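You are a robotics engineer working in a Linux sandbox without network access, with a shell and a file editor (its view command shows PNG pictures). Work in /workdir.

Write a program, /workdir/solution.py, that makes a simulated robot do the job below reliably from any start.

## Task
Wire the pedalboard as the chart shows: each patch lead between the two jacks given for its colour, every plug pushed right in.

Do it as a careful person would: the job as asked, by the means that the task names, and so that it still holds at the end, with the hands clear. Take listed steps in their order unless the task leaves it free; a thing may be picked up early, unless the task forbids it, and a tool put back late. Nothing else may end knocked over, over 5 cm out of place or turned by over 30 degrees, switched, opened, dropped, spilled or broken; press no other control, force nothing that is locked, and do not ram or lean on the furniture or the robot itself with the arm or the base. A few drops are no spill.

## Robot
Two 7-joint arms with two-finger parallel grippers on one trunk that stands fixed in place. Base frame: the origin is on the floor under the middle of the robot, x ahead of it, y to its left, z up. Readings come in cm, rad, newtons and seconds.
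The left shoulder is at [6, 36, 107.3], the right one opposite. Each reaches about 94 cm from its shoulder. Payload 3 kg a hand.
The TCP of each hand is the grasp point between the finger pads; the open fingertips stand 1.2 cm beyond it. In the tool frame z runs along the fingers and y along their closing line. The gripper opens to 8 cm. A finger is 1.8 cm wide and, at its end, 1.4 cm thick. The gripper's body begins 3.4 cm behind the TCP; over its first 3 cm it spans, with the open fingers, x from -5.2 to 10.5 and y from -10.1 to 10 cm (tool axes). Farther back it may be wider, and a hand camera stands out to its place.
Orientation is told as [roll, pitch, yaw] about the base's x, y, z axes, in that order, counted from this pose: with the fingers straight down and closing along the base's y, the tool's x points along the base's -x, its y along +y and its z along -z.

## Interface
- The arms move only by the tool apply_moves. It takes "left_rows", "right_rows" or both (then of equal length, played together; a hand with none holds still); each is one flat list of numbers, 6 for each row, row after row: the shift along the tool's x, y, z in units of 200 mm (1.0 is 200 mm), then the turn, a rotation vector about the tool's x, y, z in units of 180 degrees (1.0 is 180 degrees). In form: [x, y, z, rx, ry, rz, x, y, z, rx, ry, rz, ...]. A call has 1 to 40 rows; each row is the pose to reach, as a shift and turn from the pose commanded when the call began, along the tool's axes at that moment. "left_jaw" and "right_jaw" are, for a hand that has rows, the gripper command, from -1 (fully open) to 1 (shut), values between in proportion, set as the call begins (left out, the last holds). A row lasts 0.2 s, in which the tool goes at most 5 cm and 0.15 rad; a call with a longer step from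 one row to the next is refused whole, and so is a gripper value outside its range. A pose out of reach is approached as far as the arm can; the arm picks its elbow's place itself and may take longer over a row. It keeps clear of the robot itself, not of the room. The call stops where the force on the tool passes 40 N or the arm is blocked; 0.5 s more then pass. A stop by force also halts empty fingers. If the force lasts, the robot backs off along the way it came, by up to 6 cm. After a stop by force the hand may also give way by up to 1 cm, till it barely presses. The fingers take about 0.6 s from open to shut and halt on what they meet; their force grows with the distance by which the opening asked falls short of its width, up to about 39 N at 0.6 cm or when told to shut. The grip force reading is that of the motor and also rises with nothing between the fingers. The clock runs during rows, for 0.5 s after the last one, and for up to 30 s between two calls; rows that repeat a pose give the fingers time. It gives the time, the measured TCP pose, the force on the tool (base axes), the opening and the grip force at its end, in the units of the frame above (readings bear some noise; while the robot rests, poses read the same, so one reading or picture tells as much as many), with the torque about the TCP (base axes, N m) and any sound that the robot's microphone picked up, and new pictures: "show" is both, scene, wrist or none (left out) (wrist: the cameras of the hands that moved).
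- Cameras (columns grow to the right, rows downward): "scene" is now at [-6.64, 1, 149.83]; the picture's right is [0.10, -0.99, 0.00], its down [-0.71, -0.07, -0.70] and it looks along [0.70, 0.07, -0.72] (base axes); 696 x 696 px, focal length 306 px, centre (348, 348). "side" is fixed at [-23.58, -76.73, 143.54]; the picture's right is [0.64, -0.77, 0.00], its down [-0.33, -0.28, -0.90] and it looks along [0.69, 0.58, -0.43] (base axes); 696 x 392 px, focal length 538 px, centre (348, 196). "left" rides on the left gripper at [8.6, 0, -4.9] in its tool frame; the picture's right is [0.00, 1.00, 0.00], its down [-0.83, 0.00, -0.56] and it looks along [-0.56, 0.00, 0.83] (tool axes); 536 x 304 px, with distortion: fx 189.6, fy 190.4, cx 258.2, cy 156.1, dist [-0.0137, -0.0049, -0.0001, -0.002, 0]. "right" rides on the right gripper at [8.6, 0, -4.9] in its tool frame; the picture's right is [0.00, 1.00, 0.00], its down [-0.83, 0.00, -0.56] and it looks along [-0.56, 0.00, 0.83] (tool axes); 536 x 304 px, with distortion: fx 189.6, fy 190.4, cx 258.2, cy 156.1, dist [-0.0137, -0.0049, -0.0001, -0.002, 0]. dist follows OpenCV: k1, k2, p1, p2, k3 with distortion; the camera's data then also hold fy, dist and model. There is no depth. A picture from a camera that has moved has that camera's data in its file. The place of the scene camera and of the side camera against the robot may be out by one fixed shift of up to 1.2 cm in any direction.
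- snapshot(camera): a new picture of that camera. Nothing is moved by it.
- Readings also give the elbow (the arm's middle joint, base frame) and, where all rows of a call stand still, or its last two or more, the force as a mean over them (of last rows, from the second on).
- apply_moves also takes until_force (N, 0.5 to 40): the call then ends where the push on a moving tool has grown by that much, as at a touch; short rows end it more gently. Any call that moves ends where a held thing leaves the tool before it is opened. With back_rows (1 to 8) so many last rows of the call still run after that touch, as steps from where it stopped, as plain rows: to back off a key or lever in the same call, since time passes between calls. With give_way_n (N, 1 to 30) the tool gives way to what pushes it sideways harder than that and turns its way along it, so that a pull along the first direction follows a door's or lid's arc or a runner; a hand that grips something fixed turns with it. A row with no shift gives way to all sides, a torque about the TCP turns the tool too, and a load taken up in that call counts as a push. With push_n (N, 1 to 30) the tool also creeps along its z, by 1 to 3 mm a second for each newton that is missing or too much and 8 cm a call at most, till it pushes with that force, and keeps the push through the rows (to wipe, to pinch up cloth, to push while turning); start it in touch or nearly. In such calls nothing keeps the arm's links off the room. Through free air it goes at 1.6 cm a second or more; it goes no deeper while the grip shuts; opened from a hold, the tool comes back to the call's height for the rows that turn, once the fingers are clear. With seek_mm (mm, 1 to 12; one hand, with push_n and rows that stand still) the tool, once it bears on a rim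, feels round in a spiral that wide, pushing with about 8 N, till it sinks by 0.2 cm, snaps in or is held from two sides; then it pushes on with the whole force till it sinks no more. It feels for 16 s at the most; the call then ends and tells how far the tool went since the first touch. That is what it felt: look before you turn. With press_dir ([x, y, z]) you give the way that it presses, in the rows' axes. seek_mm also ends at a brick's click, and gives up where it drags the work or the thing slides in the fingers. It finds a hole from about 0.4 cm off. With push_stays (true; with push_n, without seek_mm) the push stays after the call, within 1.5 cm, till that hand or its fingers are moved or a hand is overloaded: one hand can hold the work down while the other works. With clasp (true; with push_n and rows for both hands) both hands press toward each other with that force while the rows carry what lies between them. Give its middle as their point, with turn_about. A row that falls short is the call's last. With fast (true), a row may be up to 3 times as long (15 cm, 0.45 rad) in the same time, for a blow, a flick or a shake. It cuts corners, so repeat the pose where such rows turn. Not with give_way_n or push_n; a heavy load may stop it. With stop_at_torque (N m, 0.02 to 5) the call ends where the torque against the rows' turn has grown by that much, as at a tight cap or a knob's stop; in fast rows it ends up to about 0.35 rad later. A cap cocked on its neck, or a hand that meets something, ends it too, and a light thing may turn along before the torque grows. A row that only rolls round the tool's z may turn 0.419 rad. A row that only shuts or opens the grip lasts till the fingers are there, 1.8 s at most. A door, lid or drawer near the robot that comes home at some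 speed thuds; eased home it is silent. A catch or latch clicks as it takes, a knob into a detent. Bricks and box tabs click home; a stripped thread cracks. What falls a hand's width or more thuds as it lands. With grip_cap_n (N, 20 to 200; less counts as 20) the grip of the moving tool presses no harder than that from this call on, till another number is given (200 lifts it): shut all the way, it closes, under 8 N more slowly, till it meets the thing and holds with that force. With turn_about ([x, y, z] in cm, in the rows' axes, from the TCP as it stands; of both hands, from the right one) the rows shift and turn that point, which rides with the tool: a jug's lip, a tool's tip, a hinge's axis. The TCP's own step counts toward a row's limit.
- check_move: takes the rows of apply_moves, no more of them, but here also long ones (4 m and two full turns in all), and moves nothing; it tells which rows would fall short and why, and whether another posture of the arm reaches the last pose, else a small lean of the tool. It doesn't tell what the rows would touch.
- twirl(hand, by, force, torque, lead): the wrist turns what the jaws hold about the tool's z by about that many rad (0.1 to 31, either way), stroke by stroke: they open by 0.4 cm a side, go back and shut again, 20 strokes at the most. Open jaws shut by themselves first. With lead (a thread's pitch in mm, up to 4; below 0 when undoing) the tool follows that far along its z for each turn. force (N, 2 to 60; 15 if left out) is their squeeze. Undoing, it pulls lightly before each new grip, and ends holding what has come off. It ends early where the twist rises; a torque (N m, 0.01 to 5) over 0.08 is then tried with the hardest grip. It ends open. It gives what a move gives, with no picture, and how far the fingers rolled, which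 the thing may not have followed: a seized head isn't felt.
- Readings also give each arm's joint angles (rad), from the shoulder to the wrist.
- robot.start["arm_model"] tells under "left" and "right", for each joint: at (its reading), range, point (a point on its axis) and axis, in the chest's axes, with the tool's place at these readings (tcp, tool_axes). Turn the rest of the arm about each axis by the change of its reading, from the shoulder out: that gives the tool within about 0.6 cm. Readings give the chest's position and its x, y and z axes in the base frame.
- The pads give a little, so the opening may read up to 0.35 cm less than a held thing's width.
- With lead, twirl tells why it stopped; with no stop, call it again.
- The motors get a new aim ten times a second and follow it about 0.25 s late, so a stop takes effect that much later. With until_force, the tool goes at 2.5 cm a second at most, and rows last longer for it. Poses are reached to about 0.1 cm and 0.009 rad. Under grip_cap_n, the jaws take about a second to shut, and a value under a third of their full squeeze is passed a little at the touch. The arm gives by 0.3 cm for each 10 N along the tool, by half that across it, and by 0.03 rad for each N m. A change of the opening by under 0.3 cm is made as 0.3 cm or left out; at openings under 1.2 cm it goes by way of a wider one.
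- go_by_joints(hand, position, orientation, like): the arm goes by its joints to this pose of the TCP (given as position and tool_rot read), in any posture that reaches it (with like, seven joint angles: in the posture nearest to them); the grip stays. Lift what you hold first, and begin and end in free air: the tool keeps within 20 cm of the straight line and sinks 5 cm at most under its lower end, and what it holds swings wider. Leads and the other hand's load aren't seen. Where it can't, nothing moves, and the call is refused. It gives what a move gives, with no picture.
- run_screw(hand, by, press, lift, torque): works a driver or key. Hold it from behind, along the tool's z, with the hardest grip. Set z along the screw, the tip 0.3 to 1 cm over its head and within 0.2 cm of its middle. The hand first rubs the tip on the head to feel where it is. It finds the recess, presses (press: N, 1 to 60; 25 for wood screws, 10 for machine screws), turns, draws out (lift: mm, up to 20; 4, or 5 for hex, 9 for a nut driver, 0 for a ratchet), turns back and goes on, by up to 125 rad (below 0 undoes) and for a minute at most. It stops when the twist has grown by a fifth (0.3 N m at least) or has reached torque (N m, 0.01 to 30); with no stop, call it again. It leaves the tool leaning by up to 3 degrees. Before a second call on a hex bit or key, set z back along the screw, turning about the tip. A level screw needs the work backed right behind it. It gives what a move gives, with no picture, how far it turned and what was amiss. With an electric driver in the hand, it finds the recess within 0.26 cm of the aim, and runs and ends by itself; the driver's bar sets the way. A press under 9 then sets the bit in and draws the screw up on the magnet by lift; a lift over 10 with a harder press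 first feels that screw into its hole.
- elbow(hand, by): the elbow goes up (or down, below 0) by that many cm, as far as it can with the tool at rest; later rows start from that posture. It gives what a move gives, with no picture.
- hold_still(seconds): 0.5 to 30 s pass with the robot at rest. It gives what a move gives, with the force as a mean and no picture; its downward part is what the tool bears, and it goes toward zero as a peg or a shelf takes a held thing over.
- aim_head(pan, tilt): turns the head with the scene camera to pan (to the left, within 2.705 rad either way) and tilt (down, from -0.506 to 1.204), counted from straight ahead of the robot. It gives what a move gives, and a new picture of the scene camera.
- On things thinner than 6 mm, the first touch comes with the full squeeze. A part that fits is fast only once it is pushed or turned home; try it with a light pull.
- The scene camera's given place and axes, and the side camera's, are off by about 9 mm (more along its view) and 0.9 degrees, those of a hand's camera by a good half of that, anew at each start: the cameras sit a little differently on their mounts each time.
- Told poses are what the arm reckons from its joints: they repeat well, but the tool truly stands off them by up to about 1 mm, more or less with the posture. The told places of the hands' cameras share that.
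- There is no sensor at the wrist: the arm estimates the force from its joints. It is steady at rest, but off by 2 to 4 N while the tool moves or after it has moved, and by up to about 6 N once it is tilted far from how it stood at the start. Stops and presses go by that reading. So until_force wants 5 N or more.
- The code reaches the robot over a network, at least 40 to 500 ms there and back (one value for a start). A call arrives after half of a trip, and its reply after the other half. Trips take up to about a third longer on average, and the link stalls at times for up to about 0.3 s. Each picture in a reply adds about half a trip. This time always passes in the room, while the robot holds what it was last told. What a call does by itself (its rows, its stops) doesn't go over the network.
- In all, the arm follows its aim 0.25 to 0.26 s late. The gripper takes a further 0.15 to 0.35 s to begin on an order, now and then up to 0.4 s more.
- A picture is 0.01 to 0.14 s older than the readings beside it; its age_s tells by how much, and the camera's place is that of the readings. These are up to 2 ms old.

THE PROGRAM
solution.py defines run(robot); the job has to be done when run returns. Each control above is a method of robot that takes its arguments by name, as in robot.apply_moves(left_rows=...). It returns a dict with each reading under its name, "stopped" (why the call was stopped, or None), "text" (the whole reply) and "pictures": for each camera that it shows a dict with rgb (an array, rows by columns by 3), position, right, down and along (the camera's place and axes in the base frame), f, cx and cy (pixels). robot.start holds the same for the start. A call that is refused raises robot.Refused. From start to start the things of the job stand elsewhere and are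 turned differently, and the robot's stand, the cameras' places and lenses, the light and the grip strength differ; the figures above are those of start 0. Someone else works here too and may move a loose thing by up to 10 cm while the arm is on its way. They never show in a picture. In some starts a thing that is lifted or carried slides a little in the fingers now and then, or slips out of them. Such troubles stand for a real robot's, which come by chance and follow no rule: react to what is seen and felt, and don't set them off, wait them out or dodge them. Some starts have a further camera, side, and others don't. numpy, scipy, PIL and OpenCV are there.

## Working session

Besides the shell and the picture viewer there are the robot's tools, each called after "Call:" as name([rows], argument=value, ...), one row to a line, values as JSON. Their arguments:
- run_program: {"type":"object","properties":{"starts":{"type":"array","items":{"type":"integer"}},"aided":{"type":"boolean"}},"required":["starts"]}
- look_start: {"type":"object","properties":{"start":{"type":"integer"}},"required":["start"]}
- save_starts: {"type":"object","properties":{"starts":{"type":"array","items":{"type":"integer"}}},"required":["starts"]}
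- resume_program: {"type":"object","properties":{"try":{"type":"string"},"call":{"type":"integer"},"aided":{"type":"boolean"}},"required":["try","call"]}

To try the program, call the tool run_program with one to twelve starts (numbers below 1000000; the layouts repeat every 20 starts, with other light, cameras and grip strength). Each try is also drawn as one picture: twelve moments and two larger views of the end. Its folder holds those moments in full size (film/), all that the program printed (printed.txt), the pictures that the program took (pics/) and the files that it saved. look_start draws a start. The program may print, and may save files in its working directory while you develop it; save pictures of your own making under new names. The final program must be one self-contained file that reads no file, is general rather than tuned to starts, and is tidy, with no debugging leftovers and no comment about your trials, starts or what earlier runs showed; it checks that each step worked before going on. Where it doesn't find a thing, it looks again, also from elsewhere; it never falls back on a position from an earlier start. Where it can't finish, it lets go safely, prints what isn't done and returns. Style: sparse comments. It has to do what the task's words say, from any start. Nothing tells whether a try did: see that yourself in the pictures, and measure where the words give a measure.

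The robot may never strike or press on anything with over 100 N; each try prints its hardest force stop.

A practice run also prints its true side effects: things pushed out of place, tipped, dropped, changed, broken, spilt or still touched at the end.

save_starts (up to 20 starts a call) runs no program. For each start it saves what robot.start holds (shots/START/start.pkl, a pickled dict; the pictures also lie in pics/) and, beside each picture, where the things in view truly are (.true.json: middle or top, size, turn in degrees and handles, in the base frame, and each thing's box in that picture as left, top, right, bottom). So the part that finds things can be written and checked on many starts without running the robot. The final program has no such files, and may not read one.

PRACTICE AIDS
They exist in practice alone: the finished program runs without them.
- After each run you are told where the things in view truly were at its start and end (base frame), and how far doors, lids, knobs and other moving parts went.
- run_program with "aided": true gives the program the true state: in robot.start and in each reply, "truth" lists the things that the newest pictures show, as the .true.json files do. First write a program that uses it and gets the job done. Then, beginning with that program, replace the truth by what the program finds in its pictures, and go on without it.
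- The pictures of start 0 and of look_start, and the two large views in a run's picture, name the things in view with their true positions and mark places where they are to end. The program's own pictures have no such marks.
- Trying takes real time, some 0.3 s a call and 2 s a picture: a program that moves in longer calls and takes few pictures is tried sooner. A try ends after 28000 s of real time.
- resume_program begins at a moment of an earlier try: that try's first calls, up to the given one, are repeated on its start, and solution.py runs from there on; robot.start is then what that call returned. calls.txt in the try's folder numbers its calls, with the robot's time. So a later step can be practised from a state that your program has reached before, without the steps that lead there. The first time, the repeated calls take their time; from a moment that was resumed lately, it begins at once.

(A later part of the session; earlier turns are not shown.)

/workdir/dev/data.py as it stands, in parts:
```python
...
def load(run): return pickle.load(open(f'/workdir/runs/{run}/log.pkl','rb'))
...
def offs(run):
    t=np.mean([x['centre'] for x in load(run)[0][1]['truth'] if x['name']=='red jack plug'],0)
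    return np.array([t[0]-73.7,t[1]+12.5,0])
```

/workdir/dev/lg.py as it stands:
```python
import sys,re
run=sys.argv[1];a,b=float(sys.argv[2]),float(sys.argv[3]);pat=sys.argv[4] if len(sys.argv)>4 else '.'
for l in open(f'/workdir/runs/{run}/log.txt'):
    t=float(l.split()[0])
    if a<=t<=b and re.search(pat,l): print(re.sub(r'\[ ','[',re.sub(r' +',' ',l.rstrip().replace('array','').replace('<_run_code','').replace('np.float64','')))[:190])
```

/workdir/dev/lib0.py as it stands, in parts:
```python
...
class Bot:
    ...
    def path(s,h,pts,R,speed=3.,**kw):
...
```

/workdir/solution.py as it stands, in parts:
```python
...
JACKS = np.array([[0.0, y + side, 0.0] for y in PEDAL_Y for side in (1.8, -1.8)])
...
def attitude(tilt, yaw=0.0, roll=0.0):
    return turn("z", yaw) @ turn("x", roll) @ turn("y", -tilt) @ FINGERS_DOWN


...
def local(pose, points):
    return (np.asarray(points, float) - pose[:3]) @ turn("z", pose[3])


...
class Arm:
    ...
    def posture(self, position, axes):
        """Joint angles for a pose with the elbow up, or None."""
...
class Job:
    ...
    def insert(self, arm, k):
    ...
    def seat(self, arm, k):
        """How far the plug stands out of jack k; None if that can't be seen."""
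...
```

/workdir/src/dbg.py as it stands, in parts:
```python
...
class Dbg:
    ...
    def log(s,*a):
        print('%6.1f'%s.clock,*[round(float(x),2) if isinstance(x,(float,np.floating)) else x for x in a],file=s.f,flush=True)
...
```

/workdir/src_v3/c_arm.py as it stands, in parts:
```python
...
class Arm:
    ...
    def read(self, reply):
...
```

```bash
cd /workdir; python3 dev/lg.py 029_start31 0 60
```

```text
 0.0 . __init__<__init__ l [58.95 13.06 113.03] [0. 0. 0.] [0. 0. 0.] 8.01 pic0
 0.0 . __init__<__init__ r [57.89 -28.85 108.66] [0. 0. 0.] [0. 0. 0.] 8.01 pic1
 2.7 . go<survey l [42.08 47.91 107.97] [0.1 0.2 0.2] [0.2 -0.9 1.1] 8.01 q[-0.3, -0.5, -0.0, 2.6, -0.0, 1.1, -0.3]
 5.0 . survey<work l [41.97 48.12 108.05] [0.1 -0.3 -0.3] [0.5 -1.9 0.5] 8.01 pic2
 6.7 . go<survey r [41.96 -48. 107.96] [0. -0.1 -0.1] [1.7 0.4 0.1] 8.01 q[-0.3, -0.5, -0.0, 2.6, -0.0, 1.1, -0.3]
 8.3 . survey<work r [42.03 -48.02 108.04] [0. 0. 0.] [1.9 1. -1.4] 8.01 pic3
 8.3 glance 0.72 [54.83 33.81 81.98 1.5 ] 0.48 [77.36 -13.83 98.95 1.5 ]
 12.0 . go<survey l [37.78 33.38 102.02] [-0.1 -0.1 1.4] [1.4 0.5 1.1] 8.01 q[0.1, -0.7, 0.0, 2.8, 0.0, 1.0, 0.1]
 12.9 . survey<work l [37.92 33.38 101.97] [0. -0.1 1.5] [1.3 0.3 0.5] 8.01 pic4
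 14.8 . go<survey l [48.51 45.66 90.98] [0. -14.8 1.3] [1.3 -1. 1.4] 8.01 q[-0.2, -0.1, -0.0, 2.8, 0.2, 0.2, -0.4]
 15.8 . survey<work l [48.49 45.67 90.95] [0. -15.1 1.8] [1.1 -0.3 0.3] 8.01 pic5
 15.8 TROUBLE a move of the left hand was refused (it found no way there; nothing moved)
 17.9 . go<survey l [39.97 51.05 110.08] [-0.1 -0.2 0.1] [0.9 -0.9 -0.3] 8.01 q[-0.4, -0.6, -0.0, 2.6, -0.0, 1.2, -0.4]
 19.5 . survey<work l [39.99 50.94 109.96] [-0.1 -0.1 0.1] [0.2 -0.2 0.1] 8.01 pic6
 20.5 . go<survey r [40.01 -44.93 110.07] [-0.1 -0.1 0. ] [0. -0.3 1.1] 8.01 q[-0.2, -0.6, -0.0, 2.6, -0.0, 1.2, -0.3]
 22.1 . survey<work r [40.03 -45.05 109.94] [0. 0. 0.] [0.2 0. 0. ] 8.01 pic7
 22.1 glance 0.73 [55.25 33.75 82.01 1.5 ] 0.47 [77.71 -14.35 98.75 1.5 ]
 25.3 . go<park r [42.07 -47.99 107.99] [0.1 0.1 0. ] [-0.3 1.3 -1.9] 8.01 q[-0.3, -0.5, -0.0, 2.6, -0.0, 1.1, -0.3]
 26.0 . park<survey r [41.92 -48. 107.97] [0. 0. 0.] [0.3 1.8 -1.8] 8.01
 27.4 . go<survey l [36.24 36.34 104.04] [0.2 0. 1.6] [0.2 1.3 0.6] 8.01 q[-0.0, -0.8, 0.0, 2.8, -0.0, 1.1, 0.0]
 28.4 . survey<work l [36.27 36.23 104.02] [0.1 0. 1.5] [-0.3 1. 0.6] 8.01 pic8
 30.3 . go<survey l [46.94 48.61 93. ] [-0.1 -14.8 1.4] [-0.6 -0.9 1.1] 8.01 q[-0.2, -0.2, -0.0, 2.8, 0.2, 0.3, -0.5]
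 31.2 . survey<work l [46.97 48.59 93.03] [0.1 -15. 1.3] [-0.4 -0.9 0.7] 8.01 pic9
 31.2 TROUBLE the left hand does not reach [38. 36. 95.]
 32.1 . view<survey r [41.91 -48. 107.98] [0. 0. 0.] [0.3 -0.8 -3.1] 8.01 pic10
 34.1 . go<survey l [40.96 45.01 109.06] [0.1 0.1 0. ] [0.7 -1.3 -0.6] 8.01 q[-0.3, -0.6, 0.0, 2.6, 0.0, 1.1, -0.3]
 35.6 . survey<work l [41.08 45.04 108.93] [0. 0.2 -0.1] [0.5 -0.9 0.1] 8.01 pic11
 36.6 . go<survey r [41.04 -50.98 109.03] [0.1 -0.1 0. ] [0.1 2.3 -1.4] 8.01 q[-0.4, -0.5, -0.0, 2.5, 0.0, 1.1, -0.4]
 38.1 . survey<work r [40.92 -51.01 108.94] [0. 0. 0.] [0.2 1.6 0.1] 8.01 pic12
 38.1 glance 0.74 [54.82 34.16 81.98 1.5 ] 0.46 [77.34 -13.56 98.95 1.5 ]
 41.4 . go<park r [42.02 -47.99 108. ] [-0.1 0. 0. ] [-0.1 -1.1 -1.6] 8.01 q[-0.3, -0.5, -0.0, 2.6, -0.0, 1.1, -0.3]
 42.1 . park<survey r [42.02 -48.01 108.02] [0. 0. 0.] [-0.2 -0.9 -1.6] 8.01
 43.6 . go<survey l [36.82 30.69 103. ] [0. -0.2 1.7] [1.5 0.5 1.7] 8.01 q[0.2, -0.7, 0.0, 2.8, 0.0, 1.0, 0.2]
 44.5 . survey<work l [36.84 30.71 103.01] [-0.1 0.2 1.2] [1.3 -0.6 1.4] 8.01 pic13
 46.4 . go<survey l [47.49 42.98 91.99] [-0.2 -14.9 1.7] [-0.4 -1.6 1.2] 8.01 q[-0.1, -0.2, -0.0, 2.8, 0.1, 0.2, -0.3]
 47.4 . survey<work l [47.49 43. 91.98] [0.3 -15.1 1.1] [-0.5 -0.9 1.3] 8.01 pic14
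 47.4 TROUBLE the left hand does not reach [39. 31. 94.]
 49.4 . go<park l [41.97 48.07 108.03] [0.1 -0.3 -0.1] [1.2 0.3 -1.2] 8.01 q[-0.3, -0.5, -0.0, 2.6, -0.0, 1.1, -0.3]
 50.2 . park<withdraw l [41.96 47.96 108.03] [-0.3 0.4 -0.1] [0.9 0.7 -0.5] 8.01
```

```bash
cd /workdir; for s in 30 38 39 29; do python3 dev/sumry.py 029_start$s; done; python3 dev/lg.py 029_start30 340 470 | cut -c1-170
```

```text
== 029_start30
  60 yr2 (6,-33,0) s0 put(0,-33)
 102 yl2 (0,-33,6) s0 H h(1.2,-1.0,90) n5 F9 e0.4 TROUBLE INJECTED unplug
 205 yl2 (-67,-18,0) UNPLUG REGRIP H h(1.6,-0.8,93) n6 F9 e0.3
 344 yl1 (-8,1,-66) s30 h(1.3,-0.7,104) TROUBLE the yellow plug did not go into its
 put(-8,19)
 408 yl1 (-8,20,36) s20 h(1.2,-0.8,90) n4 F9 e0.3
 472 rr4 (5,-44,0) s0 put(-0,-33)
 517 rl4 (-0,-33,18) s0 H h(1.2,-0.8,89) n4 F8 e0.3
 613 rl0 (-9,-9,-45) s20 h(1.1,-0.7,90) n5 F11 e0.5
 680 wr5 (5,-55,-3) s0 H h(1.2,-0.8,90) n3 F5 e0.1 seat5:0.28/0.86
 784 wl7 (-8,-14,-51) s20 h(1.2,-0.8,89) n6 F10 e0.2
 856 gr9 (5,-40,0) s0 H h(1.2,-0.9,90) n6 F11 e0.3
 957 gr6 (-9,-33,-60) s0 h(1.4,-0.9,90) n6 F10 e0.1
1028 br8 (5,-58,0) s0 H h(1.3,-0.8,90) n7 F10 e0.5
1143 bl3 (-9,-33,-51) s0 h(1.2,-0.8,90) n11 F16 e0.7
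== 029_start38
  50 yl1 (6,-34,0) s0 H h(1.4,-0.8,90) n5 F14 e0.3
 135 yl2 (-9,6,-69) s20 h(1.3,-1.0,92) n6 F13 e0.4
 199 rl4 (6,-45,0) s0 H h(1.3,-0.8,90) n5 F14 e0.2
 285 rl0 (-9,-9,-39) s10 h(1.3,-0.8,92) n6 F12 e0.3
 345 wl5 (6,-53,0) s0 H h(1.4,-0.8,90) n7 F12 e0.5
 438 wl7 (-9,-13,-36) s10 h(1.3,-0.8,90) n9 F13 e0.6
 510 gr6 (5,-42,0) s0 H h(1.2,-0.8,90) n6 F8 e0.5
 603 gl9 (-8,-21,-57) s38 h(1.4,-0.6,96) TROUBLE the green plug did not go into its
 put(-8,-21)
 655 gl9 (-8,-21,-36) s20 h(1.3,-0.9,90) n4 F10 e0.2
 708 br8 (5,-63,0) s0 H h(1.3,-0.8,90) n6 F8 e0.2
 803 bl3 (-9,-35,-63) s0 h(1.3,-0.8,92) n8 F12 e0.3
== 029_start39
  57 yl2 (6,-33,3) s0 H h(1.3,-0.9,90) n8 F12 e0.4 TROUBLE INJECTED unplug
 151 yl2 (-62,-18,0) UNPLUG REGRIP H h(1.5,-1.0,96) n16 F18 e1.0 NOSNAP ped[0.4, -0.0, -0.5] REGRIP
 323 yl1 (-8,-1,-54) s30 h(1.3,-0.7,91) n11 F14 e1.0 NOSNAP ped[0.3, 0.1, -0.6] seat1:0.32/1.22 REGRIP
 426 rr4 (5,-47,0) s0 H h(1.4,-0.8,90) n3 F6 e-0.1
 511 rl0 (-8,-11,-57) s20 h(1.6,-0.9,89) n4 F9 e-0.1
 566 wr5 (5,-55,0) s0 H h(1.2,-0.8,90) n4 F9 e0.2
 655 wl7 (-10,-14,-72) s20 h(1.4,-0.9,90) n8 F11 e0.4
 727 gr9 (4,-40,0) s0 H h(1.2,-0.9,90) n5 F9 e0.5
 810 gr6 (-10,-33,-63) s0 h(1.2,-0.8,90) n6 F9 e0.3
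 871 br8 (4,-58,0) s0 H h(1.2,-0.7,91) n7 F13 e0.4
 970 bl3 (-10,-33,-51) s0 h(1.3,-0.8,90) n5 F11 e0.2
== 029_start29
  69 yl2 (6,-33,0) s0 H h(1.3,-0.9,90) n5 F10 e0.2
 165 yl1 (-8,-2,-57) s20 h(1.3,-0.9,90) n3 F6 e0.1
 227 rr4 (6,-44,0) s0 put(-3,-44)
 271 rl4 (-3,-44,0) s20 H h(1.3,-0.7,90) n3 F9 e0.0
 357 rl0 (-7,-9,-39) s30 h(1.6,-1.1,89) n4 F8 e0.0
 422 wr7 (5,-51,0) s0 put(-3,-45)
 464 wl5 (-3,-44,15) s0 H h(1.2,-0.7,90) n4 F12 e0.2
 560 wl7 (-8,-13,-39) s10 TROUBLE INJECTED face
 TROUBLE the white plug slipped out
 586 wl7 (-5,-15,-36) s30 h(1.7,-0.7,91) n4 F9 e-0.2
 645 gl9 (5,-37,0) s10 H h(1.3,-0.9,90) n3 F6 e0.1
 731 gl6 (-8,-33,-42) s0 h(1.4,-0.7,90) n3 F5 e0.0
 794 br8 (5,-58,0) s0 put(-6,-49)
 837 bl8 (-6,-49,30) s0 H h(1.2,-0.8,90) n4 F14 e0.3
 927 bl3 (-8,-34,-51) s0 h(1.4,-0.8,91) n4 F9 e0.0
 340.9 . face<seat l [61.07 31.29 88.79] [-0.1 -14.7 0.1] [0.5 -1.2 -0.1] 2.28 pic31
 340.9 track [67.22 18.01 80.35 -0.02] 13 13 True 28.5
 340.9 seat? 2 yellow 0.04 1.52
 343.0 . go<table_view l [58.82 18.9 89.66] [0. 0.1 -0.1] [0.7 0.7 0. ] 2.28 q[0.3, 0.3, 0.0, 2.2, -0.0, 0.7, 0.3]
 344.4 . table_view<hunt l [58.82 18.92 89.66] [-0.1 0. 0.4] [1.1 0.6 -0.5] 2.28 pic32
 344.4 spot yellow [(0.74, ([59.01, 19.07, 76.65, -66. ])), (0.34, ([63.41, 31.42, 76.65, 9. ]))]
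 344.4 PLAN yellow left [59.01 19.07 76.65 -66. ] 1 0 True
 347.2 . go<pick l [58.75 19.13 88.86] [7.2 -15. -38. ] [-0.1 -0.7 0.1] 2.28 q[0.3, 0.2, 0.0, 2.4, -0.1, 0.2, -0.2]
 349.2 . pick l [58.75 19.12 81.53] [7.1 -14.8 -37.5] [0.7 0.6 -0.6] 4.18 pic33
 349.2 fit yellow 0.79 [58.96 19.07 76.65 -66. ] skew 30 open 4.16
 350.8 . close_on<pick l [58.7 19.19 79.58] [7.2 -14.9 -38. ] [0. -0.5 1.7] 4.18
 353.2 . close_on<pick l [58.67 19.14 77.68] [7. -14.9 -38. ] [-0.5 -0.2 4.4] 4.18
 355.5 . grip<close_on l [58.83 19.16 77.8 ] [7.6 -15.1 -37.9] [0.9 0. 5.9] 1.26
 356.6 . close_on<pick l [58.83 19.16 77.8 ] [7.6 -15.1 -37.9] [0.9 0.1 6.1] 1.26 pic34 inhand [1.39 -0.02 -0.71] tilt 103
 356.6 held Hold(colour='yellow', tilt=(15.12608579145373), drop=(1.154591651471847)) 1.26
 358.9 . face<insert l [58.72 19.14 88.59] [7.4 -15. -37.7] [0.1 0.5 -1.6] 1.26
 360.9 . go<face l [61.22 38.71 88.87] [0.2 -15.1 -0.2] [-0.8 -0.4 -0.8] 1.26 q[-0.0, 0.2, -0.0, 2.4, 0.1, 0.2, -0.1]
 362.2 . face<insert l [61.24 38.72 88.82] [-0.1 -14.9 0.1] [-0.9 -0.3 1.1] 1.26 pic35 inhand [1.36 -0.02 -0.62] tilt 103
 362.2 track [67.22 18.03 80.35 0.03] 8 8 True 19.0
 364.4 . insert<work l [60.49 35.22 81.54] [-0.1 -14.9 0.1] [0.1 -0.2 0.3] 1.26
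 365.7 . insert<work l [61.19 35.23 81.57] [-0.1 -15.3 0.1] [-1. -1.3 -0.2] 1.26
 367.0 . insert<work l [61.86 35.22 81.54] [-0.1 -15.3 0.1] [-0.8 0.6 0.1] 1.26
 368.1 . insert<work l [61.87 35.22 81.56] [-0.1 -15.3 0.1] [-0.7 0.7 0. ] 1.26 pic36 inhand [1.33 -0.02 -0.67] tilt 104
 370.8 . insert<work l [62.58 35.18 81.5 ] [-0.1 -15.4 0.1] [-1. -0.2 -0.3] 1.26 stopped in row 8 (left hand): the force on the tool changed
 370.8 push 1 -2.94 [-0.3 -0.9 -0.3] False
 374.9 . twist<drive_home l [62.65 35.2 81.24] [0.1 -14.3 -0.4] [-14.2 -0.7 -1.4] 1.26
 374.9 twist 0 [-2.87 0. 0. ] [-13.5 -1.4 -1.4] False
 379.0 . twist<drive_home l [62.79 35.17 81.22] [0. -14.5 -0.1] [-12.7 -1.1 -2.3] 1.26
 379.0 twist 0 [-2.73 0. 0. ] [-12. -1.8 -2.3] False
 380.2 . shift<drive_home l [62.8 35.16 81.41] [0. -14.8 0.1] [-4.8 -1.1 -1.2] 1.26 q[0.0, 0.5, -0.0, 2.3, 0.0, 0.1, -0.0]
 384.3 . twist<pull_out l [62.36 35.3 81.49] [-0.1 -15.1 -0.1] [1. 0.6 -0.1] 1.26
 384.3 untwist 3.16 [5.8 1.7 1.1]
 386.9 . shift<pull_out l [59.89 35.2 81.48] [0. -15.1 -0.2] [1.3 -0.5 -0.8] 1.26 q[0.0, 0.4, -0.0, 2.4, 0.0, 0.1, 0.0]
 386.9 TROUBLE the yellow plug did not go into its jack
 386.9 put [59.04 37.42 76.65]
 388.7 . put_down<let_go l [59.78 35.18 88.86] [0. -15. -0.2] [0.6 0.1 -1. ] 1.26
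 390.0 . go<put_down l [58.75 37.41 88.84] [0.1 -15.1 0.2] [0.9 0.2 -0.7] 1.26 q[-0.0, 0.2, -0.0, 2.5, 0.0, 0.2, -0.0]
 391.9 . put_down<let_go l [58.86 37.36 79.84] [0.1 -15.2 0.2] [-0.7 1. 0.7] 1.26
 394.1 . put_down<let_go l [58.82 37.47 77.88] [0.1 -15. -0.3] [0.1 0.7 2.5] 1.26
 396.5 . grip<put_down l [58.76 37.49 77.85] [0.1 -15. -0.3] [0. 0.7 1.5] 2.35
 398.3 . shift<put_down l [58.77 37.5 79.2 ] [0.1 -15. -0.3] [0.9 1.1 0.1] 2.35 q[-0.0, 0.5, 0.0, 2.4, 0.0, -0.0, -0.1]
 401.3 . grip<release l [58.77 37.5 79.19] [0.1 -15. -0.3] [0.9 1.1 0.1] 7.96
 403.0 . shift<release l [58.75 37.5 82.72] [0.1 -15. -0.3] [0.3 -0.3 -1.2] 7.96 q[-0.0, 0.4, 0.0, 2.5, 0.0, 0.1, -0.1]
 404.9 . table_view<hunt l [58.69 37.47 88.86] [0.1 -15. -0.3] [0.7 -0.7 -1.1] 7.96
 406.7 . go<table_view l [58.41 37.4 89.6 ] [0. 0. 0.1] [1.5 1.3 0. ] 7.96 q[-0.0, 0.2, -0.0, 2.3, 0.0, 0.6, -0.0]
 408.1 . table_view<hunt l [58.57 37.43 89.73] [0. -0.1 0.1] [1.3 1.5 -0.2] 7.96 pic37
 408.1 spot yellow [(0.76, ([59.54, 37.57, 76.65, 36. ])), (0.31, ([53.84, 27.72, 76.65, 30. ]))]
 408.1 PLAN yellow left [59.54 37.57 76.65 36. ] 1 0 True
 410.8 . go<pick l [59.25 37.55 88.84] [-4. -15. 17.1] [0.2 -0.2 -0.8] 7.96 q[0.0, 0.2, -0.0, 2.5, 0.0, 0.2, 0.2]
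 412.7 . pick l [59.32 37.52 81.5 ] [-4. -14.9 17.1] [0.2 -0.2 0.3] 3.64 pic38
 412.7 fit yellow 0.77 [59.54 37.67 76.65 39. ] skew 20 open 3.64
 414.5 . close_on<pick l [59.27 37.62 79.48] [-4.6 -15.2 20.1] [-0.3 -0.3 0.4] 3.64
 416.9 . close_on<pick l [59.28 37.64 77.51] [-3.9 -14.8 19.9] [0.2 -0.5 1.9] 3.64
 419.3 . grip<close_on l [59.28 37.62 77.47] [-3.9 -14.8 19.9] [0.8 0.2 -0.4] 1.26
 420.5 . close_on<pick l [59.29 37.62 77.47] [-3.9 -14.8 19.8] [0.8 0.2 -0.5] 1.26 pic39 inhand [1.27 0.03 -0.87] tilt 90
 420.5 held Hold(colour='yellow', tilt=(14.78231111437524), drop=(0.8245916514718488)) 1.26
 422.6 . face<insert l [59.24 37.65 88.82] [-3.9 -14.9 19.8] [0.4 0.5 -0.6] 1.26
 424.2 . go<face l [61.27 38.72 88.87] [-0.2 -15. 0.4] [0.8 -0.4 0.1] 1.26 q[-0.0, 0.2, -0.0, 2.4, 0.1, 0.2, -0.1]
 425.6 . face<insert l [61.18 38.72 88.86] [0.4 -15. -0.2] [0.2 -0.5 0.3] 1.26 pic40 inhand [1.22 -0.02 -0.86] tilt 90
 425.6 track [67.3 18.03 80.35 -0.09] 8 8 True 22.6
 427.7 . insert<work l [60.58 35.23 81.14] [-0.1 -15. -0.1] [-0.2 -0.3 -0.3] 1.26
 429.1 . insert<work l [61.35 35.24 81.25] [-0.1 -14.5 -0.1] [-0.6 0.6 -0.5] 1.26
 430.4 . insert<work l [61.97 35.24 81.25] [-0.1 -15. 0. ] [0.1 0.6 1.1] 1.26
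 431.5 . insert<work l [61.96 35.24 81.24] [-0.1 -14.9 -0.1] [0.1 0.7 1.1] 1.26 pic41 inhand [1.24 -0.04 -0.84] tilt 90
 436.3 . insert<work l [64.74 35.23 81.16] [-0.1 -15. -0.1] [3. 1. -2.2] 1.26 stopped in row 18 (left hand): the force on the tool changed
 436.3 push 1 -0.89 [2.9 0.3 -3.3] False
 440.5 . twist<drive_home l [64.9 35.22 81.13] [0.2 -14.4 -0.2] [-7.4 1.4 0.7] 1.26
 440.5 twist 0 [-0.73 0. 0. ] [-7.5 0.7 -0.4] False
 444.6 . twist<drive_home l [65.22 35.24 81.11] [0. -14.3 -0.2] [-6.7 0.3 0.3] 1.26
 444.6 twist 0 [-0.41 0. 0. ] [-6.8 -0.4 -0.8] False
 448.8 . twist<drive_home l [65.62 35.22 81.12] [0. -14.3 0. ] [-8.5 2.4 0. ] 1.26
 448.8 twist 0 [-0.01 0. 0. ] [-8.6 1.7 -1.1] False
 453.0 . twist<drive_home l [65.92 35.24 81.13] [0.1 -14.5 -0.1] [-4.9 2.2 -0.4] 1.26 snap
 453.0 twist 0 [0.29 0. 0. ] [-5. 1.5 -1.5] True
 454.1 . shift<drive_home l [65.92 35.23 81.13] [0.2 -14.5 -0.1] [-7.2 1.1 0. ] 1.26 q[0.0, 0.5, -0.0, 2.2, 0.0, 0.2, 0.0]
 455.2 . shift<drive_home l [65.93 35.23 81.13] [0.2 -14.5 -0.1] [-4. 1. -0.7] 1.26 q[0.0, 0.5, -0.0, 2.2, 0.0, 0.2, 0.0]
 455.2 IN 1 yellow True 0
 457.8 . grip<release l [65.93 35.23 81.13] [0.1 -14.4 -0.1] [0.6 1.4 -0.1] 2.24
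 459.5 . shift<release l [66.03 35.22 84.7 ] [0.1 -14.6 -0.1] [0.3 0.1 -0.7] 2.24 q[0.0, 0.4, -0.0, 2.2, 0.0, 0.2, 0.0]
 460.9 . face<seat l [66.02 35.21 88.78] [0.1 -14.5 -0.1] [0.8 0.2 -0.7] 2.24
 462.3 . go<face l [61.35 37.24 88.86] [0.1 -15.2 -0.2] [1.5 -1.2 0.2] 2.24 q[0.0, 0.2, -0.0, 2.4, 0.0, 0.2, -0.1]
 463.6 . face<seat l [61.36 37.23 88.86] [0.2 -15.1 -0.2] [1.5 -1.2 0. ] 2.24 pic42
 463.6 track [67.33 18.05 80.35 -0.29] 10 10 True 22.6
 463.6 seat? 1 yellow 0.04 1.56
 466.4 . go<park l [42. 48.04 107.97] [-0.1 -0.1 0.2] [1.2 0.8 -0.9] 2.24 q[-0.3, -0.5, -0.0, 2.6, -0.0, 1.1, -0.3]
 467.5 . park<table_view l [42. 47.99 107.97] [0. 0. 0.1] [1. 0.6 -0.5] 2.24
```

```bash
cd /workdir; cat > dev/grasps.py <<'EOF'
import sys,re,glob,numpy as np
def nums(s): return [float(x) for x in re.findall(r'-?\d+\.?\d*(?:e-?\d+)?',s)]
rows=[]
for d in sorted(sum([glob.glob(f'/workdir/runs/{a}*') for a in sys.argv[1].split(',')],[])):
    for l in open(d+'/log.txt'):
        w=l.split()
        if w[1] in('survey','track'): ped=np.array(nums(l[l.index('['):l.index(']')]))
        if w[1]=='fit': p=nums(l[l.index('['):l.index(']')]);sk=int(w[w.index('skew')+1]);op=float(w[-1]);col=w[2]
        if w[1]=='.' and w[2]=='close_on<pick': 
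            n=nums(l[l.index('['):])
            if 'inhand' in l:
                h=nums(l[l.index('inhand'):]);rows.append((sk,abs(round(n[3])),d[-2:],col[0],round(p[0]-ped[0],1),round(p[3]),op,round(n[2]-76.65,2),fz,h[:3],h[3]))
            fz=n[8]
import collections
G=collections.defaultdict(list)
for r in rows: G[(r[0],min((0,4,7),key=lambda v:abs(v-r[1])))].append(r)
for k in sorted(G):
    print(k,len(G[k]),'tilts',[int(r[-1]) for r in G[k] if abs(r[-1]-90)>1],'x',np.round(np.mean([r[-2] for r in G[k]],0),2),np.round(np.std([r[-2] for r in G[k]],0),2))
    if k[0]>=30:
        for r in G[k]: print('    ',r[2:])
EOF
python3 dev/grasps.py 029,028
```

```text
(0, 0) 106 tilts [] x [ 1.26 -0.01 -0.81] [0.1  0.05 0.08]
(0, 4) 13 tilts [88] x [ 1.24 -0.01 -0.9 ] [0.08 0.04 0.04]
(0, 7) 2 tilts [] x [ 1.31 -0.06 -1.  ] [0.   0.04 0.01]
(10, 0) 12 tilts [] x [ 1.31  0.02 -0.8 ] [0.06 0.03 0.07]
(10, 4) 6 tilts [] x [ 1.29 -0.03 -0.92] [0.05 0.05 0.03]
(20, 0) 11 tilts [] x [ 1.32 -0.   -0.76] [0.11 0.03 0.06]
(20, 4) 12 tilts [92] x [ 1.34  0.01 -0.92] [0.1  0.04 0.06]
(30, 0) 7 tilts [] x [ 1.5  -0.01 -0.78] [0.19 0.05 0.04]
     ('t2', 'y', np.float64(-7.2), -54, 4.16, 0.71, 0.6, [1.54, 0.0, -0.76], 90.0)
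     ('t2', 'w', np.float64(-8.0), -60, 4.16, 0.76, 0.4, [1.19, -0.07, -0.81], 90.0)
     ('t3', 'y', np.float64(-6.3), -48, 4.16, 0.81, 1.0, [1.49, -0.04, -0.86], 90.0)
     ('t9', 'y', np.float64(-6.2), -48, 4.16, 0.76, -0.5, [1.52, 0.05, -0.81], 90.0)
     ('24', 'r', np.float64(-8.3), -60, 4.16, 0.7, 1.4, [1.76, -0.0, -0.75], 90.0)
     ('29', 'w', np.float64(-5.0), -33, 4.16, 0.7, 2.2, [1.72, 0.07, -0.74], 90.0)
     ('39', 'y', np.float64(-7.7), -54, 4.16, 0.72, 0.1, [1.28, -0.05, -0.76], 91.0)
(30, 4) 4 tilts [] x [ 1.51  0.02 -0.98] [0.21 0.04 0.03]
     ('16', 'r', np.float64(-6.3), -33, 4.16, 0.96, 0.6, [1.41, 0.04, -1.01], 91.0)
     ('t3', 'r', np.float64(-7.4), -39, 4.16, 0.94, 0.9, [1.24, -0.01, -1.0], 90.0)
     ('26', 'r', np.float64(-9.6), -72, 4.16, 0.87, 2.6, [1.81, 0.07, -0.93], 90.0)
     ('29', 'r', np.float64(-7.2), -39, 4.16, 0.94, 1.0, [1.58, -0.02, -0.99], 89.0)
(30, 7) 2 tilts [103] x [ 1.3  -0.02 -0.86] [0.09 0.   0.16]
     ('20', 'w', np.float64(-8.5), -66, 4.16, 0.97, 2.7, [1.21, -0.01, -1.02], 91.0)
     ('30', 'y', np.float64(-8.3), -66, 4.16, 1.15, 4.4, [1.39, -0.02, -0.71], 103.0)
(38, 4) 1 tilts [96] x [ 1.35 -0.03 -0.63] [0. 0. 0.]
     ('38', 'g', np.float64(-8.4), -57, 4.68, 0.88, 2.1, [1.35, -0.03, -0.63], 96.0)
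```

```bash
cd /workdir; cat > dev/near.py <<'EOF'
import sys,pickle,numpy as np,os,types
os.chdir('/tmp');sys.path.insert(0,'/workdir')
import solution as S
st=pickle.load(open('/workdir/shots/11/start.pkl','rb'))
rb=types.SimpleNamespace(start=st);a=S.Arm(rb,'left')
print(np.round(st['arm_model']['left']['range'],2).tolist(),a.length,a.wrist,a.shoulder)
print([np.round(h[0],1).tolist() for h in a.hinges])
def wd(p,ax):
    aside,behind=a.wrist;x,y,z=(p-a.shoulder)@ax
    return np.hypot(np.hypot(x,y)-aside,z+behind)
for p,t in [((39.9,33.4,93),15),((38,36,95),15),((48.5,45.7,91),15),((46.9,48.6,93),15),((47.5,43,92),15),((37.8,33.4,102),0),((36.2,36.3,104),0),((45.1,36,92.7),15),((45.1,36,94.7),15),((45.1,36,102.7),22),((49.1,36,110.7),32),((56,36,125.7),45),((52,36,120),45),((44.4,36,88.8),15),((47,36,88.8),15),((50.4,36,88.8),15),((47,36,77.5),15),((44.4,36,77.5),15),((47,36,89.7),0),((42,48,108),0),((48.4,36,99),0),((48.4,36,105),45),((48.4,36,105),-25)]:
    p=np.array(p,float);ax=S.attitude(t);q=a.posture(p,ax);print(p,t,round(wd(p,ax),1),None if q is None else q.round(2))
EOF
ls shots | tr '\n' ' '; python3 dev/near.py; grep -o "q\[.*\]" runs/029_start{38,26,31,24,39}/log.txt | awk -F, '{print $4}' | sort -n | uniq -c | tail -4
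```

```text
0 1 10 11 12 13 14 15 16 17 18 19 2 3 4 5 6 7 8 9 [[-2.86, 2.86], [-1.73, 1.73], [-2.86, 2.86], [0.1, 3.04], [-2.86, 2.86], [-0.58, 3.12], [-3.65, 2.08]] 71.92731170717559 (np.float64(8.804325976955873), np.float64(-20.702499000000003)) [  5.98  36.01 107.28]
[[6.0, 36.0, 107.3], [6.0, 36.0, 107.3], [-2.3, 37.7, 137.7], [5.1, 35.0, 139.9], [40.1, 23.1, 126.6], [40.1, 23.1, 126.6], [48.5, 20.4, 115.9]]
[39.9 33.4 93. ] 15 20.5 [ 1.04 -1.   -1.23  2.94 -1.36  0.91  0.96]
[38. 36. 95.] 15 19.0 None
[48.5 45.7 91. ] 15 29.9 [-0.18 -0.09 -0.02  2.76  0.24  0.22 -0.43]
[46.9 48.6 93. ] 15 29.4 [-0.26 -0.17 -0.03  2.78  0.24  0.29 -0.51]
[47.5 43.  92. ] 15 28.4 [-0.13 -0.16 -0.02  2.81  0.16  0.23 -0.3 ]
[ 37.8  33.4 102. ] 0 27.8 [ 0.08 -0.68  0.    2.84 -0.    0.99  0.08]
[ 36.2  36.3 104. ] 0 27.6 [-0.01 -0.78  0.    2.84 -0.    1.08 -0.01]
[45.1 36.  92.7] 15 25.5 [ 0.   -0.28  0.    2.91 -0.    0.25  0.  ]
[45.1 36.  94.7] 15 25.8 [ 0.   -0.34  0.    2.9  -0.    0.33  0.  ]
[ 45.1  36.  102.7] 22 25.8 [ 0.   -0.6   0.    2.9  -0.    0.46  0.  ]
[ 49.1  36.  110.7] 32 29.6 [ 0.   -0.63  0.    2.78 -0.    0.43  0.  ]
[ 56.   36.  125.7] 45 39.6 [ 0.   -0.56  0.    2.45 -0.    0.46  0.  ]
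[ 52.  36. 120.] 45 32.9 [ 0.   -0.67  0.    2.68 -0.    0.35  0.  ]
[44.4 36.  88.8] 15 24.6 [-0.   -0.14  0.    2.94 -0.    0.09  0.  ]
[47.  36.  88.8] 15 27.2 [ 0.   -0.08  0.    2.86 -0.    0.1   0.  ]
[50.4 36.  88.8] 15 30.6 [ 0.    0.   -0.    2.75 -0.    0.13  0.  ]
[47.  36.  77.5] 15 29.7 [ 0.    0.37 -0.    2.78  0.   -0.27 -0.  ]
[44.4 36.  77.5] 15 27.4 [ 0.    0.35 -0.    2.85  0.   -0.32  0.  ]
[47.  36.  89.7] 0 32.4 [ 0.   -0.08  0.    2.69 -0.    0.53  0.  ]
[ 42.  48. 108.] 0 36.2 [-0.32 -0.53  0.    2.57 -0.    1.1  -0.32]
[48.4 36.  99. ] 0 35.8 [ 0.   -0.26  0.    2.58 -0.    0.82  0.  ]
[ 48.4  36.  105. ] 45 22.4 [ 0.06 -0.49  0.16  2.94  0.84 -0.12 -0.64]
[ 48.4  36.  105. ] -25 47.7 [ 0.   -0.08 -0.    2.17  0.    1.49  0.  ]
    101  2.6
     39  2.7
     14  2.8
      6  2.9
```

```bash
cd /workdir; cat > dev/seats.py <<'EOF'
import sys,re,glob,pickle,numpy as np,os
os.chdir('/tmp');sys.path.insert(0,'/workdir')
import solution as S
def nums(s): return [float(x) for x in re.findall(r'-?\d+\.?\d*(?:e-?\d+)?',s)]
A=[]
for d in sorted(sum([glob.glob(f'/workdir/runs/{a}*') for a in sys.argv[1].split(',')],[])):
    if not os.path.exists(d+'/log.pkl'): continue
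    L=open(d+'/log.txt').readlines();tr=[np.array(nums(l[l.index('['):l.index(']')])) for l in L if l.split()[1]=='track']
    if not tr: continue
    ped=np.mean(tr[-3:],0);seat={}
    for l in L:
        w=l.split()
        if w[1]=='seat?': seat.setdefault(int(w[2]),[]).append(float(w[4]))
    X={};pb=None
    for tag,side,m,g,r in pickle.load(open(d+'/log.pkl','rb'))[-3:]:
        for t in r.get('truth',[]):
            if t['name']=='pedalboard': pb=np.array(t['centre'])
            if 'jack plug' in t['name'] and abs(t['centre'][2]-80.3)<0.3:
                q=S.local(ped,t['centre']);X[int(np.abs(S.JACKS[:,1]-q[1]).argmin())]=q[0]
    off=S.local(ped,pb)[0]-5.8 if pb is not None else np.nan
    print(d[-2:],round(off,2),' '.join(f'{-0.325-(X[k]-off):5.2f}/{seat[k][-1]:5.2f}' if k in X else '    -      ' for k in range(10)))
    A+=[(-0.325-(X[k]-off),seat[k][-1]) for k in X]
A=np.array(A);A=A[~np.isnan(A[:,0])];print(A.mean(0),A.std(0),np.corrcoef(A.T)[0,1],np.percentile(A[:,0],[0,10,50,90,97,100]).round(2))
EOF
python3 dev/seats.py 029,028
```

```text
16 nan   nan/-0.04   nan/ 0.00   nan/ 0.00   nan/ 0.16   nan/ 0.04     -         nan/ 0.04     -         nan/ 0.04   nan/ 0.08
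t2 nan   nan/-0.04   nan/ 0.00   nan/ 0.00   nan/ 0.12   nan/ 0.16   nan/ 0.20   nan/ 0.04   nan/ 0.12   nan/ 0.12   nan/ 0.08
t3 nan   nan/-0.08   nan/ 0.12   nan/ 0.08   nan/ 0.08   nan/ 0.00   nan/ 0.12   nan/ 0.12   nan/ 0.04   nan/ 0.04   nan/ 0.12
t9 nan   nan/-0.12   nan/-0.08   nan/-0.04   nan/ 0.12   nan/ 0.16   nan/ 0.04   nan/ 0.12   nan/ 0.04   nan/ 0.12   nan/ 0.04
20 nan   nan/-0.08   nan/-0.04   nan/ 0.04   nan/ 0.00   nan/ 0.04   nan/ 0.08   nan/ 0.08   nan/ 0.12   nan/ 0.08   nan/-0.04
21 nan   nan/ 0.16   nan/ 0.28   nan/ 0.08   nan/ 0.08   nan/ 0.20   nan/ 0.16   nan/ 0.08   nan/ 0.16   nan/ 0.16   nan/ 0.08
24 nan   nan/-0.04   nan/ 0.16   nan/ 0.04   nan/ 0.04   nan/ 0.08   nan/ 0.16   nan/ 0.00   nan/ 0.16   nan/ 0.04   nan/ 0.08
26 nan   nan/ 0.08   nan/ 0.08   nan/ 0.08   nan/ 0.08   nan/ 0.04   nan/ 0.12   nan/ 0.04   nan/ 0.00   nan/ 0.08   nan/ 0.12
28 nan     -         nan/-0.04   nan/-0.04   nan/-0.04     -         nan/ 0.00   nan/ 0.04   nan/ 0.12   nan/ 0.08   nan/ 0.00
29 nan   nan/ 0.04   nan/-0.04   nan/ 0.04   nan/ 0.00   nan/ 0.08   nan/ 0.04   nan/ 0.00   nan/ 0.04   nan/-0.04   nan/-0.04
30 nan   nan/-0.08   nan/ 0.00   nan/ 0.00   nan/ 0.16   nan/ 0.00   nan/ 0.08   nan/ 0.08   nan/ 0.08   nan/-0.04   nan/ 0.08
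36 nan   nan/ 0.08   nan/-0.04   nan/-0.04   nan/ 0.12   nan/ 0.00   nan/ 0.00   nan/ 0.04   nan/ 0.08   nan/-0.04   nan/-0.08
37 nan   nan/ 0.12   nan/ 0.00   nan/ 0.08   nan/ 0.00   nan/ 0.16   nan/ 0.16   nan/ 0.04   nan/ 0.04   nan/ 0.04   nan/ 0.04
38 nan   nan/-0.08   nan/-0.04   nan/ 0.08   nan/ 0.12   nan/ 0.04   nan/ 0.12   nan/ 0.00   nan/ 0.04   nan/ 0.12   nan/ 0.00
39 nan   nan/ 0.00   nan/ 0.08   nan/ 0.04   nan/ 0.04   nan/ 0.16   nan/ 0.04   nan/ 0.08   nan/ 0.04   nan/ 0.08   nan/ 0.00/workdir/dev/seats.py:23: RuntimeWarning: Mean of empty slice.
  A=np.array(A);A=A[~np.isnan(A[:,0])];print(A.mean(0),A.std(0),np.corrcoef(A.T)[0,1],np.percentile(A[:,0],[0,10,50,90,97,100]).round(2))
numpy/_core/_methods.py:136: RuntimeWarning: invalid value encountered in divide
  ret = um.true_divide(
numpy/_core/_methods.py:222: RuntimeWarning: Degrees of freedom <= 0 for slice
  ret = _var(a, axis=axis, dtype=dtype, out=out, ddof=ddof,
numpy/_core/_methods.py:180: RuntimeWarning: invalid value encountered in divide
  arrmean = um.true_divide(arrmean, div, out=arrmean,
numpy/_core/_methods.py:211: RuntimeWarning: invalid value encountered in divide
  ret = um.true_divide(
numpy/lib/_function_base_impl.py:571: RuntimeWarning: Mean of empty slice.
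  avg = a.mean(axis, **keepdims_kw)
numpy/lib/_function_base_impl.py:3057: RuntimeWarning: Degrees of freedom <= 0 for slice
  c = cov(x, y, rowvar, dtype=dtype)
numpy/lib/_function_base_impl.py:2914: RuntimeWarning: divide by zero encountered in divide
  c *= np.true_divide(1, fact)
numpy/lib/_function_base_impl.py:2914: RuntimeWarning: invalid value encountered in multiply
  c *= np.true_divide(1, fact)
Traceback (most recent call last):
  File "/workdir/dev/seats.py", line 23, in <module>
    A=np.array(A);A=A[~np.isnan(A[:,0])];print(A.mean(0),A.std(0),np.corrcoef(A.T)[0,1],np.percentile(A[:,0],[0,10,50,90,97,100]).round(2))
                                                                                        ~~~~~~~~~~~~~^^^^^^^^^^^^^^^^^^^^^^^^^^^^
IndexError: index -1 is out of bounds for axis 0 with size 0
```

```bash
cd /workdir; python3 - <<'EOF'
s=open('dev/seats.py').read()
s=s.replace("    off=S.local(ped,pb)[0]-5.8 if pb is not None else np.nan\n","""    TR={round(float(l.split()[0]),1):np.array(nums(l[l.index('['):l.index(']')])) for l in L if l.split()[1]=='track' and 'True' in l};offs=[]
    for tag,side,m,g,r in pickle.load(open(d+'/log.pkl','rb')):
        for t in r.get('truth',[]):
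            if t['name']=='pedalboard' and round(r['clock'],1) in TR: offs.append(S.local(TR[round(r['clock'],1)],t['centre'])[0]-5.8)
    if not offs:
        for tag,side,m,g,r in pickle.load(open(d+'/log.pkl','rb')):
            for t in r.get('truth',[]):
                if t['name']=='pedalboard':
                    k=min(TR,key=lambda c:abs(c-r['clock']))
                    if abs(k-r['clock'])<12: offs.append(S.local(TR[k],t['centre'])[0]-5.8)
    off=np.median(offs)
""")
s=s.replace("round(off,2),","round(off,2),len(offs),")
open('dev/seats.py','w').write(s)
EOF
python3 dev/seats.py 029,028 2>&1 | tail -20
```

```text
numpy/_core/fromnumeric.py:3860: RuntimeWarning: Mean of empty slice.
  return _methods._mean(a, axis=axis, dtype=dtype,
numpy/_core/_methods.py:144: RuntimeWarning: invalid value encountered in scalar divide
  ret = ret.dtype.type(ret / rcount)
16 -0.02 4 -0.01/-0.04  0.01/ 0.00  0.03/ 0.00  0.14/ 0.16  0.06/ 0.04     -        0.10/ 0.04     -        0.04/ 0.04  0.15/ 0.08
t2 nan 0   nan/-0.04   nan/ 0.00   nan/ 0.00   nan/ 0.12   nan/ 0.16   nan/ 0.20   nan/ 0.04   nan/ 0.12   nan/ 0.12   nan/ 0.08
t3 nan 0   nan/-0.08   nan/ 0.12   nan/ 0.08   nan/ 0.08   nan/ 0.00   nan/ 0.12   nan/ 0.12   nan/ 0.04   nan/ 0.04   nan/ 0.12
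t9 nan 0   nan/-0.12   nan/-0.08   nan/-0.04   nan/ 0.12   nan/ 0.16   nan/ 0.04   nan/ 0.12   nan/ 0.04   nan/ 0.12   nan/ 0.04
20 nan 0   nan/-0.08   nan/-0.04   nan/ 0.04   nan/ 0.00   nan/ 0.04   nan/ 0.08   nan/ 0.08   nan/ 0.12   nan/ 0.08   nan/-0.04
21 nan 0   nan/ 0.16   nan/ 0.28   nan/ 0.08   nan/ 0.08   nan/ 0.20   nan/ 0.16   nan/ 0.08   nan/ 0.16   nan/ 0.16   nan/ 0.08
24 nan 0   nan/-0.04   nan/ 0.16   nan/ 0.04   nan/ 0.04   nan/ 0.08   nan/ 0.16   nan/ 0.00   nan/ 0.16   nan/ 0.04   nan/ 0.08
26 nan 0   nan/ 0.08   nan/ 0.08   nan/ 0.08   nan/ 0.08   nan/ 0.04   nan/ 0.12   nan/ 0.04   nan/ 0.00   nan/ 0.08   nan/ 0.12
28 -0.02 4     -       -0.02/-0.04  0.00/-0.04  0.01/-0.04     -        0.04/ 0.00  0.06/ 0.04  0.17/ 0.12  0.19/ 0.08  0.10/ 0.00
29 nan 0   nan/ 0.04   nan/-0.04   nan/ 0.04   nan/ 0.00   nan/ 0.08   nan/ 0.04   nan/ 0.00   nan/ 0.04   nan/-0.04   nan/-0.04
30 nan 0   nan/-0.08   nan/ 0.00   nan/ 0.00   nan/ 0.16   nan/ 0.00   nan/ 0.08   nan/ 0.08   nan/ 0.08   nan/-0.04   nan/ 0.08
36 nan 0   nan/ 0.08   nan/-0.04   nan/-0.04   nan/ 0.12   nan/ 0.00   nan/ 0.00   nan/ 0.04   nan/ 0.08   nan/-0.04   nan/-0.08
37 nan 0   nan/ 0.12   nan/ 0.00   nan/ 0.08   nan/ 0.00   nan/ 0.16   nan/ 0.16   nan/ 0.04   nan/ 0.04   nan/ 0.04   nan/ 0.04
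38 nan 0   nan/-0.08   nan/-0.04   nan/ 0.08   nan/ 0.12   nan/ 0.04   nan/ 0.12   nan/ 0.00   nan/ 0.04   nan/ 0.12   nan/ 0.00
39 nan 0   nan/ 0.00   nan/ 0.08   nan/ 0.04   nan/ 0.04   nan/ 0.16   nan/ 0.04   nan/ 0.08   nan/ 0.04   nan/ 0.08   nan/ 0.00
[0.07 0.03] [0.06 0.06] 0.8632774972789184 [-0.02 -0.    0.05  0.16  0.18  0.19]
```

```bash
cd /workdir; cat > dev/seat2.py <<'EOF'
import sys,re,glob,numpy as np
def nums(s): return [float(x) for x in re.findall(r'-?\d+\.?\d*(?:e-?\d+)?',s)]
R=[]
for d in sorted(sum([glob.glob(f'/workdir/runs/{a}*') for a in sys.argv[1].split(',')],[])):
    rec={};tw=[];cur=None
    for l in open(d+'/log.txt'):
        w=l.split()
        if w[1] in('survey','track'):
            p=np.array(nums(l[l.index('['):l.index(']')]))
            if cur is not None and 'slide' not in cur: cur['slide']=p[0]-ped[0]-np.radians(p[3]-ped[3])*[20.8,17.2,11.3,7.7,1.8,-1.8,-7.7,-11.3,-17.2,-20.8][cur['k']]
            ped=p
        if w[1]=='push': tw=[]
        if w[1]=='twist': q=nums(l[l.index('['):]);tw.append((q[0],-q[3]))
        if w[1]=='IN': cur=rec[int(w[2])]=dict(k=int(w[2]),tw=list(tw),snap=w[4],seat=[],run=d[-2:])
        if w[1]=='seat?' and int(w[2]) in rec: rec[int(w[2])]['seat'].append(float(w[4]))
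    R+=[r for r in rec.values() if r['snap']=='True' and len(r['seat'])==2 and len(r['tw'])>1]
A=np.array([[r['seat'][0],r['seat'][1],r['tw'][-1][1],r['tw'][-2][1],r['tw'][-1][1]-r['tw'][-2][1],r['tw'][-1][0]-r['tw'][-2][0],len(r['tw']),r['slide']] for r in R])
print(len(A),'first,last,Flast,Fprev,dF,adv,n,slide');print(A.mean(0).round(2));print(A.std(0).round(2));print(np.corrcoef(A.T)[:2].round(2))
for lo,hi in((-1,0.01),(0.01,0.09),(0.09,0.15),(0.15,1)):
    m=(A[:,:2].mean(1)>lo)&(A[:,:2].mean(1)<=hi);print(lo,hi,m.sum(),A[m].mean(0).round(2))
for r in sorted(R,key=lambda r:-sum(r['seat']))[:6]+sorted(R,key=lambda r:sum(r['seat']))[:6]: print(r['run'],r['k'],r['seat'],round(r['slide'],2),r['tw'][-5:])
EOF
python3 dev/seat2.py 029,028
```

```text
126 first,last,Flast,Fprev,dF,adv,n,slide
[0.09 0.06 7.92 6.58 1.33 0.3  4.98 0.1 ]
[0.08 0.07 2.57 2.26 3.28 0.08 1.72 0.06]
[[ 1.    0.69 -0.19  0.09 -0.21  0.24  0.15  0.18]
 [ 0.69  1.   -0.17  0.11 -0.21  0.19  0.19  0.04]]
-1 0.01 22 [-0.02 -0.04  9.1   6.06  3.04  0.28  4.5   0.09]
0.01 0.09 53 [0.06 0.03 7.98 6.56 1.43 0.29 4.87 0.1 ]
0.09 0.15 34 [0.14 0.11 7.27 6.86 0.4  0.32 5.26 0.11]
0.15 1 17 [0.22 0.15 7.5  6.79 0.71 0.33 5.35 0.1 ]
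21 1 [0.28, 0.28] 0.29 [(-0.26, 10.1), (0.04, 9.0), (0.3, 8.1), (0.59, 8.0), (0.72, 13.1)]
t2 5 [0.24, 0.2] 0.02 [(-0.76, 7.2), (-0.4, 4.0), (0.02, 6.2)]
21 4 [0.24, 0.2] 0.06 [(-0.69, 6.9), (-0.36, 4.4), (0.1, 5.4)]
20 7 [0.28, 0.12] 0.05 [(-0.93, 5.8), (-0.58, 7.6), (-0.22, 4.4), (0.19, 7.4)]
21 0 [0.24, 0.16] 0.08 [(-0.68, 6.6), (-0.39, 9.8), (-0.09, 7.4), (0.2, 8.3), (0.5, 5.3)]
30 5 [0.28, 0.08] 0.03 [(-0.71, 4.7), (-0.26, 5.0), (0.15, 4.2)]
t9 1 [-0.08, -0.08] 0.12 [(-1.06, 9.5), (-0.71, 7.5), (-0.4, 9.7), (-0.14, 8.4), (0.13, 7.9)]
t9 0 [0.0, -0.12] 0.08 [(-0.72, 4.3), (-0.29, 4.1), (0.01, 7.6)]
36 9 [-0.04, -0.08] 0.1 [(-0.93, 9.4), (-0.55, 4.5), (-0.18, 6.7), (0.17, 6.6)]
20 0 [0.0, -0.08] 0.22 [(-0.69, 8.7), (-0.39, 6.6), (-0.04, 9.1), (0.27, 7.2), (0.55, 10.3)]
24 6 [-0.08, 0.0] 0.06 [(-0.99, 7.2), (-0.58, 6.6), (-0.16, 7.1), (0.12, 9.4)]
29 9 [-0.04, -0.04] 0.07 [(-0.63, 3.2), (-0.16, 6.4), (0.11, 5.9)]
```

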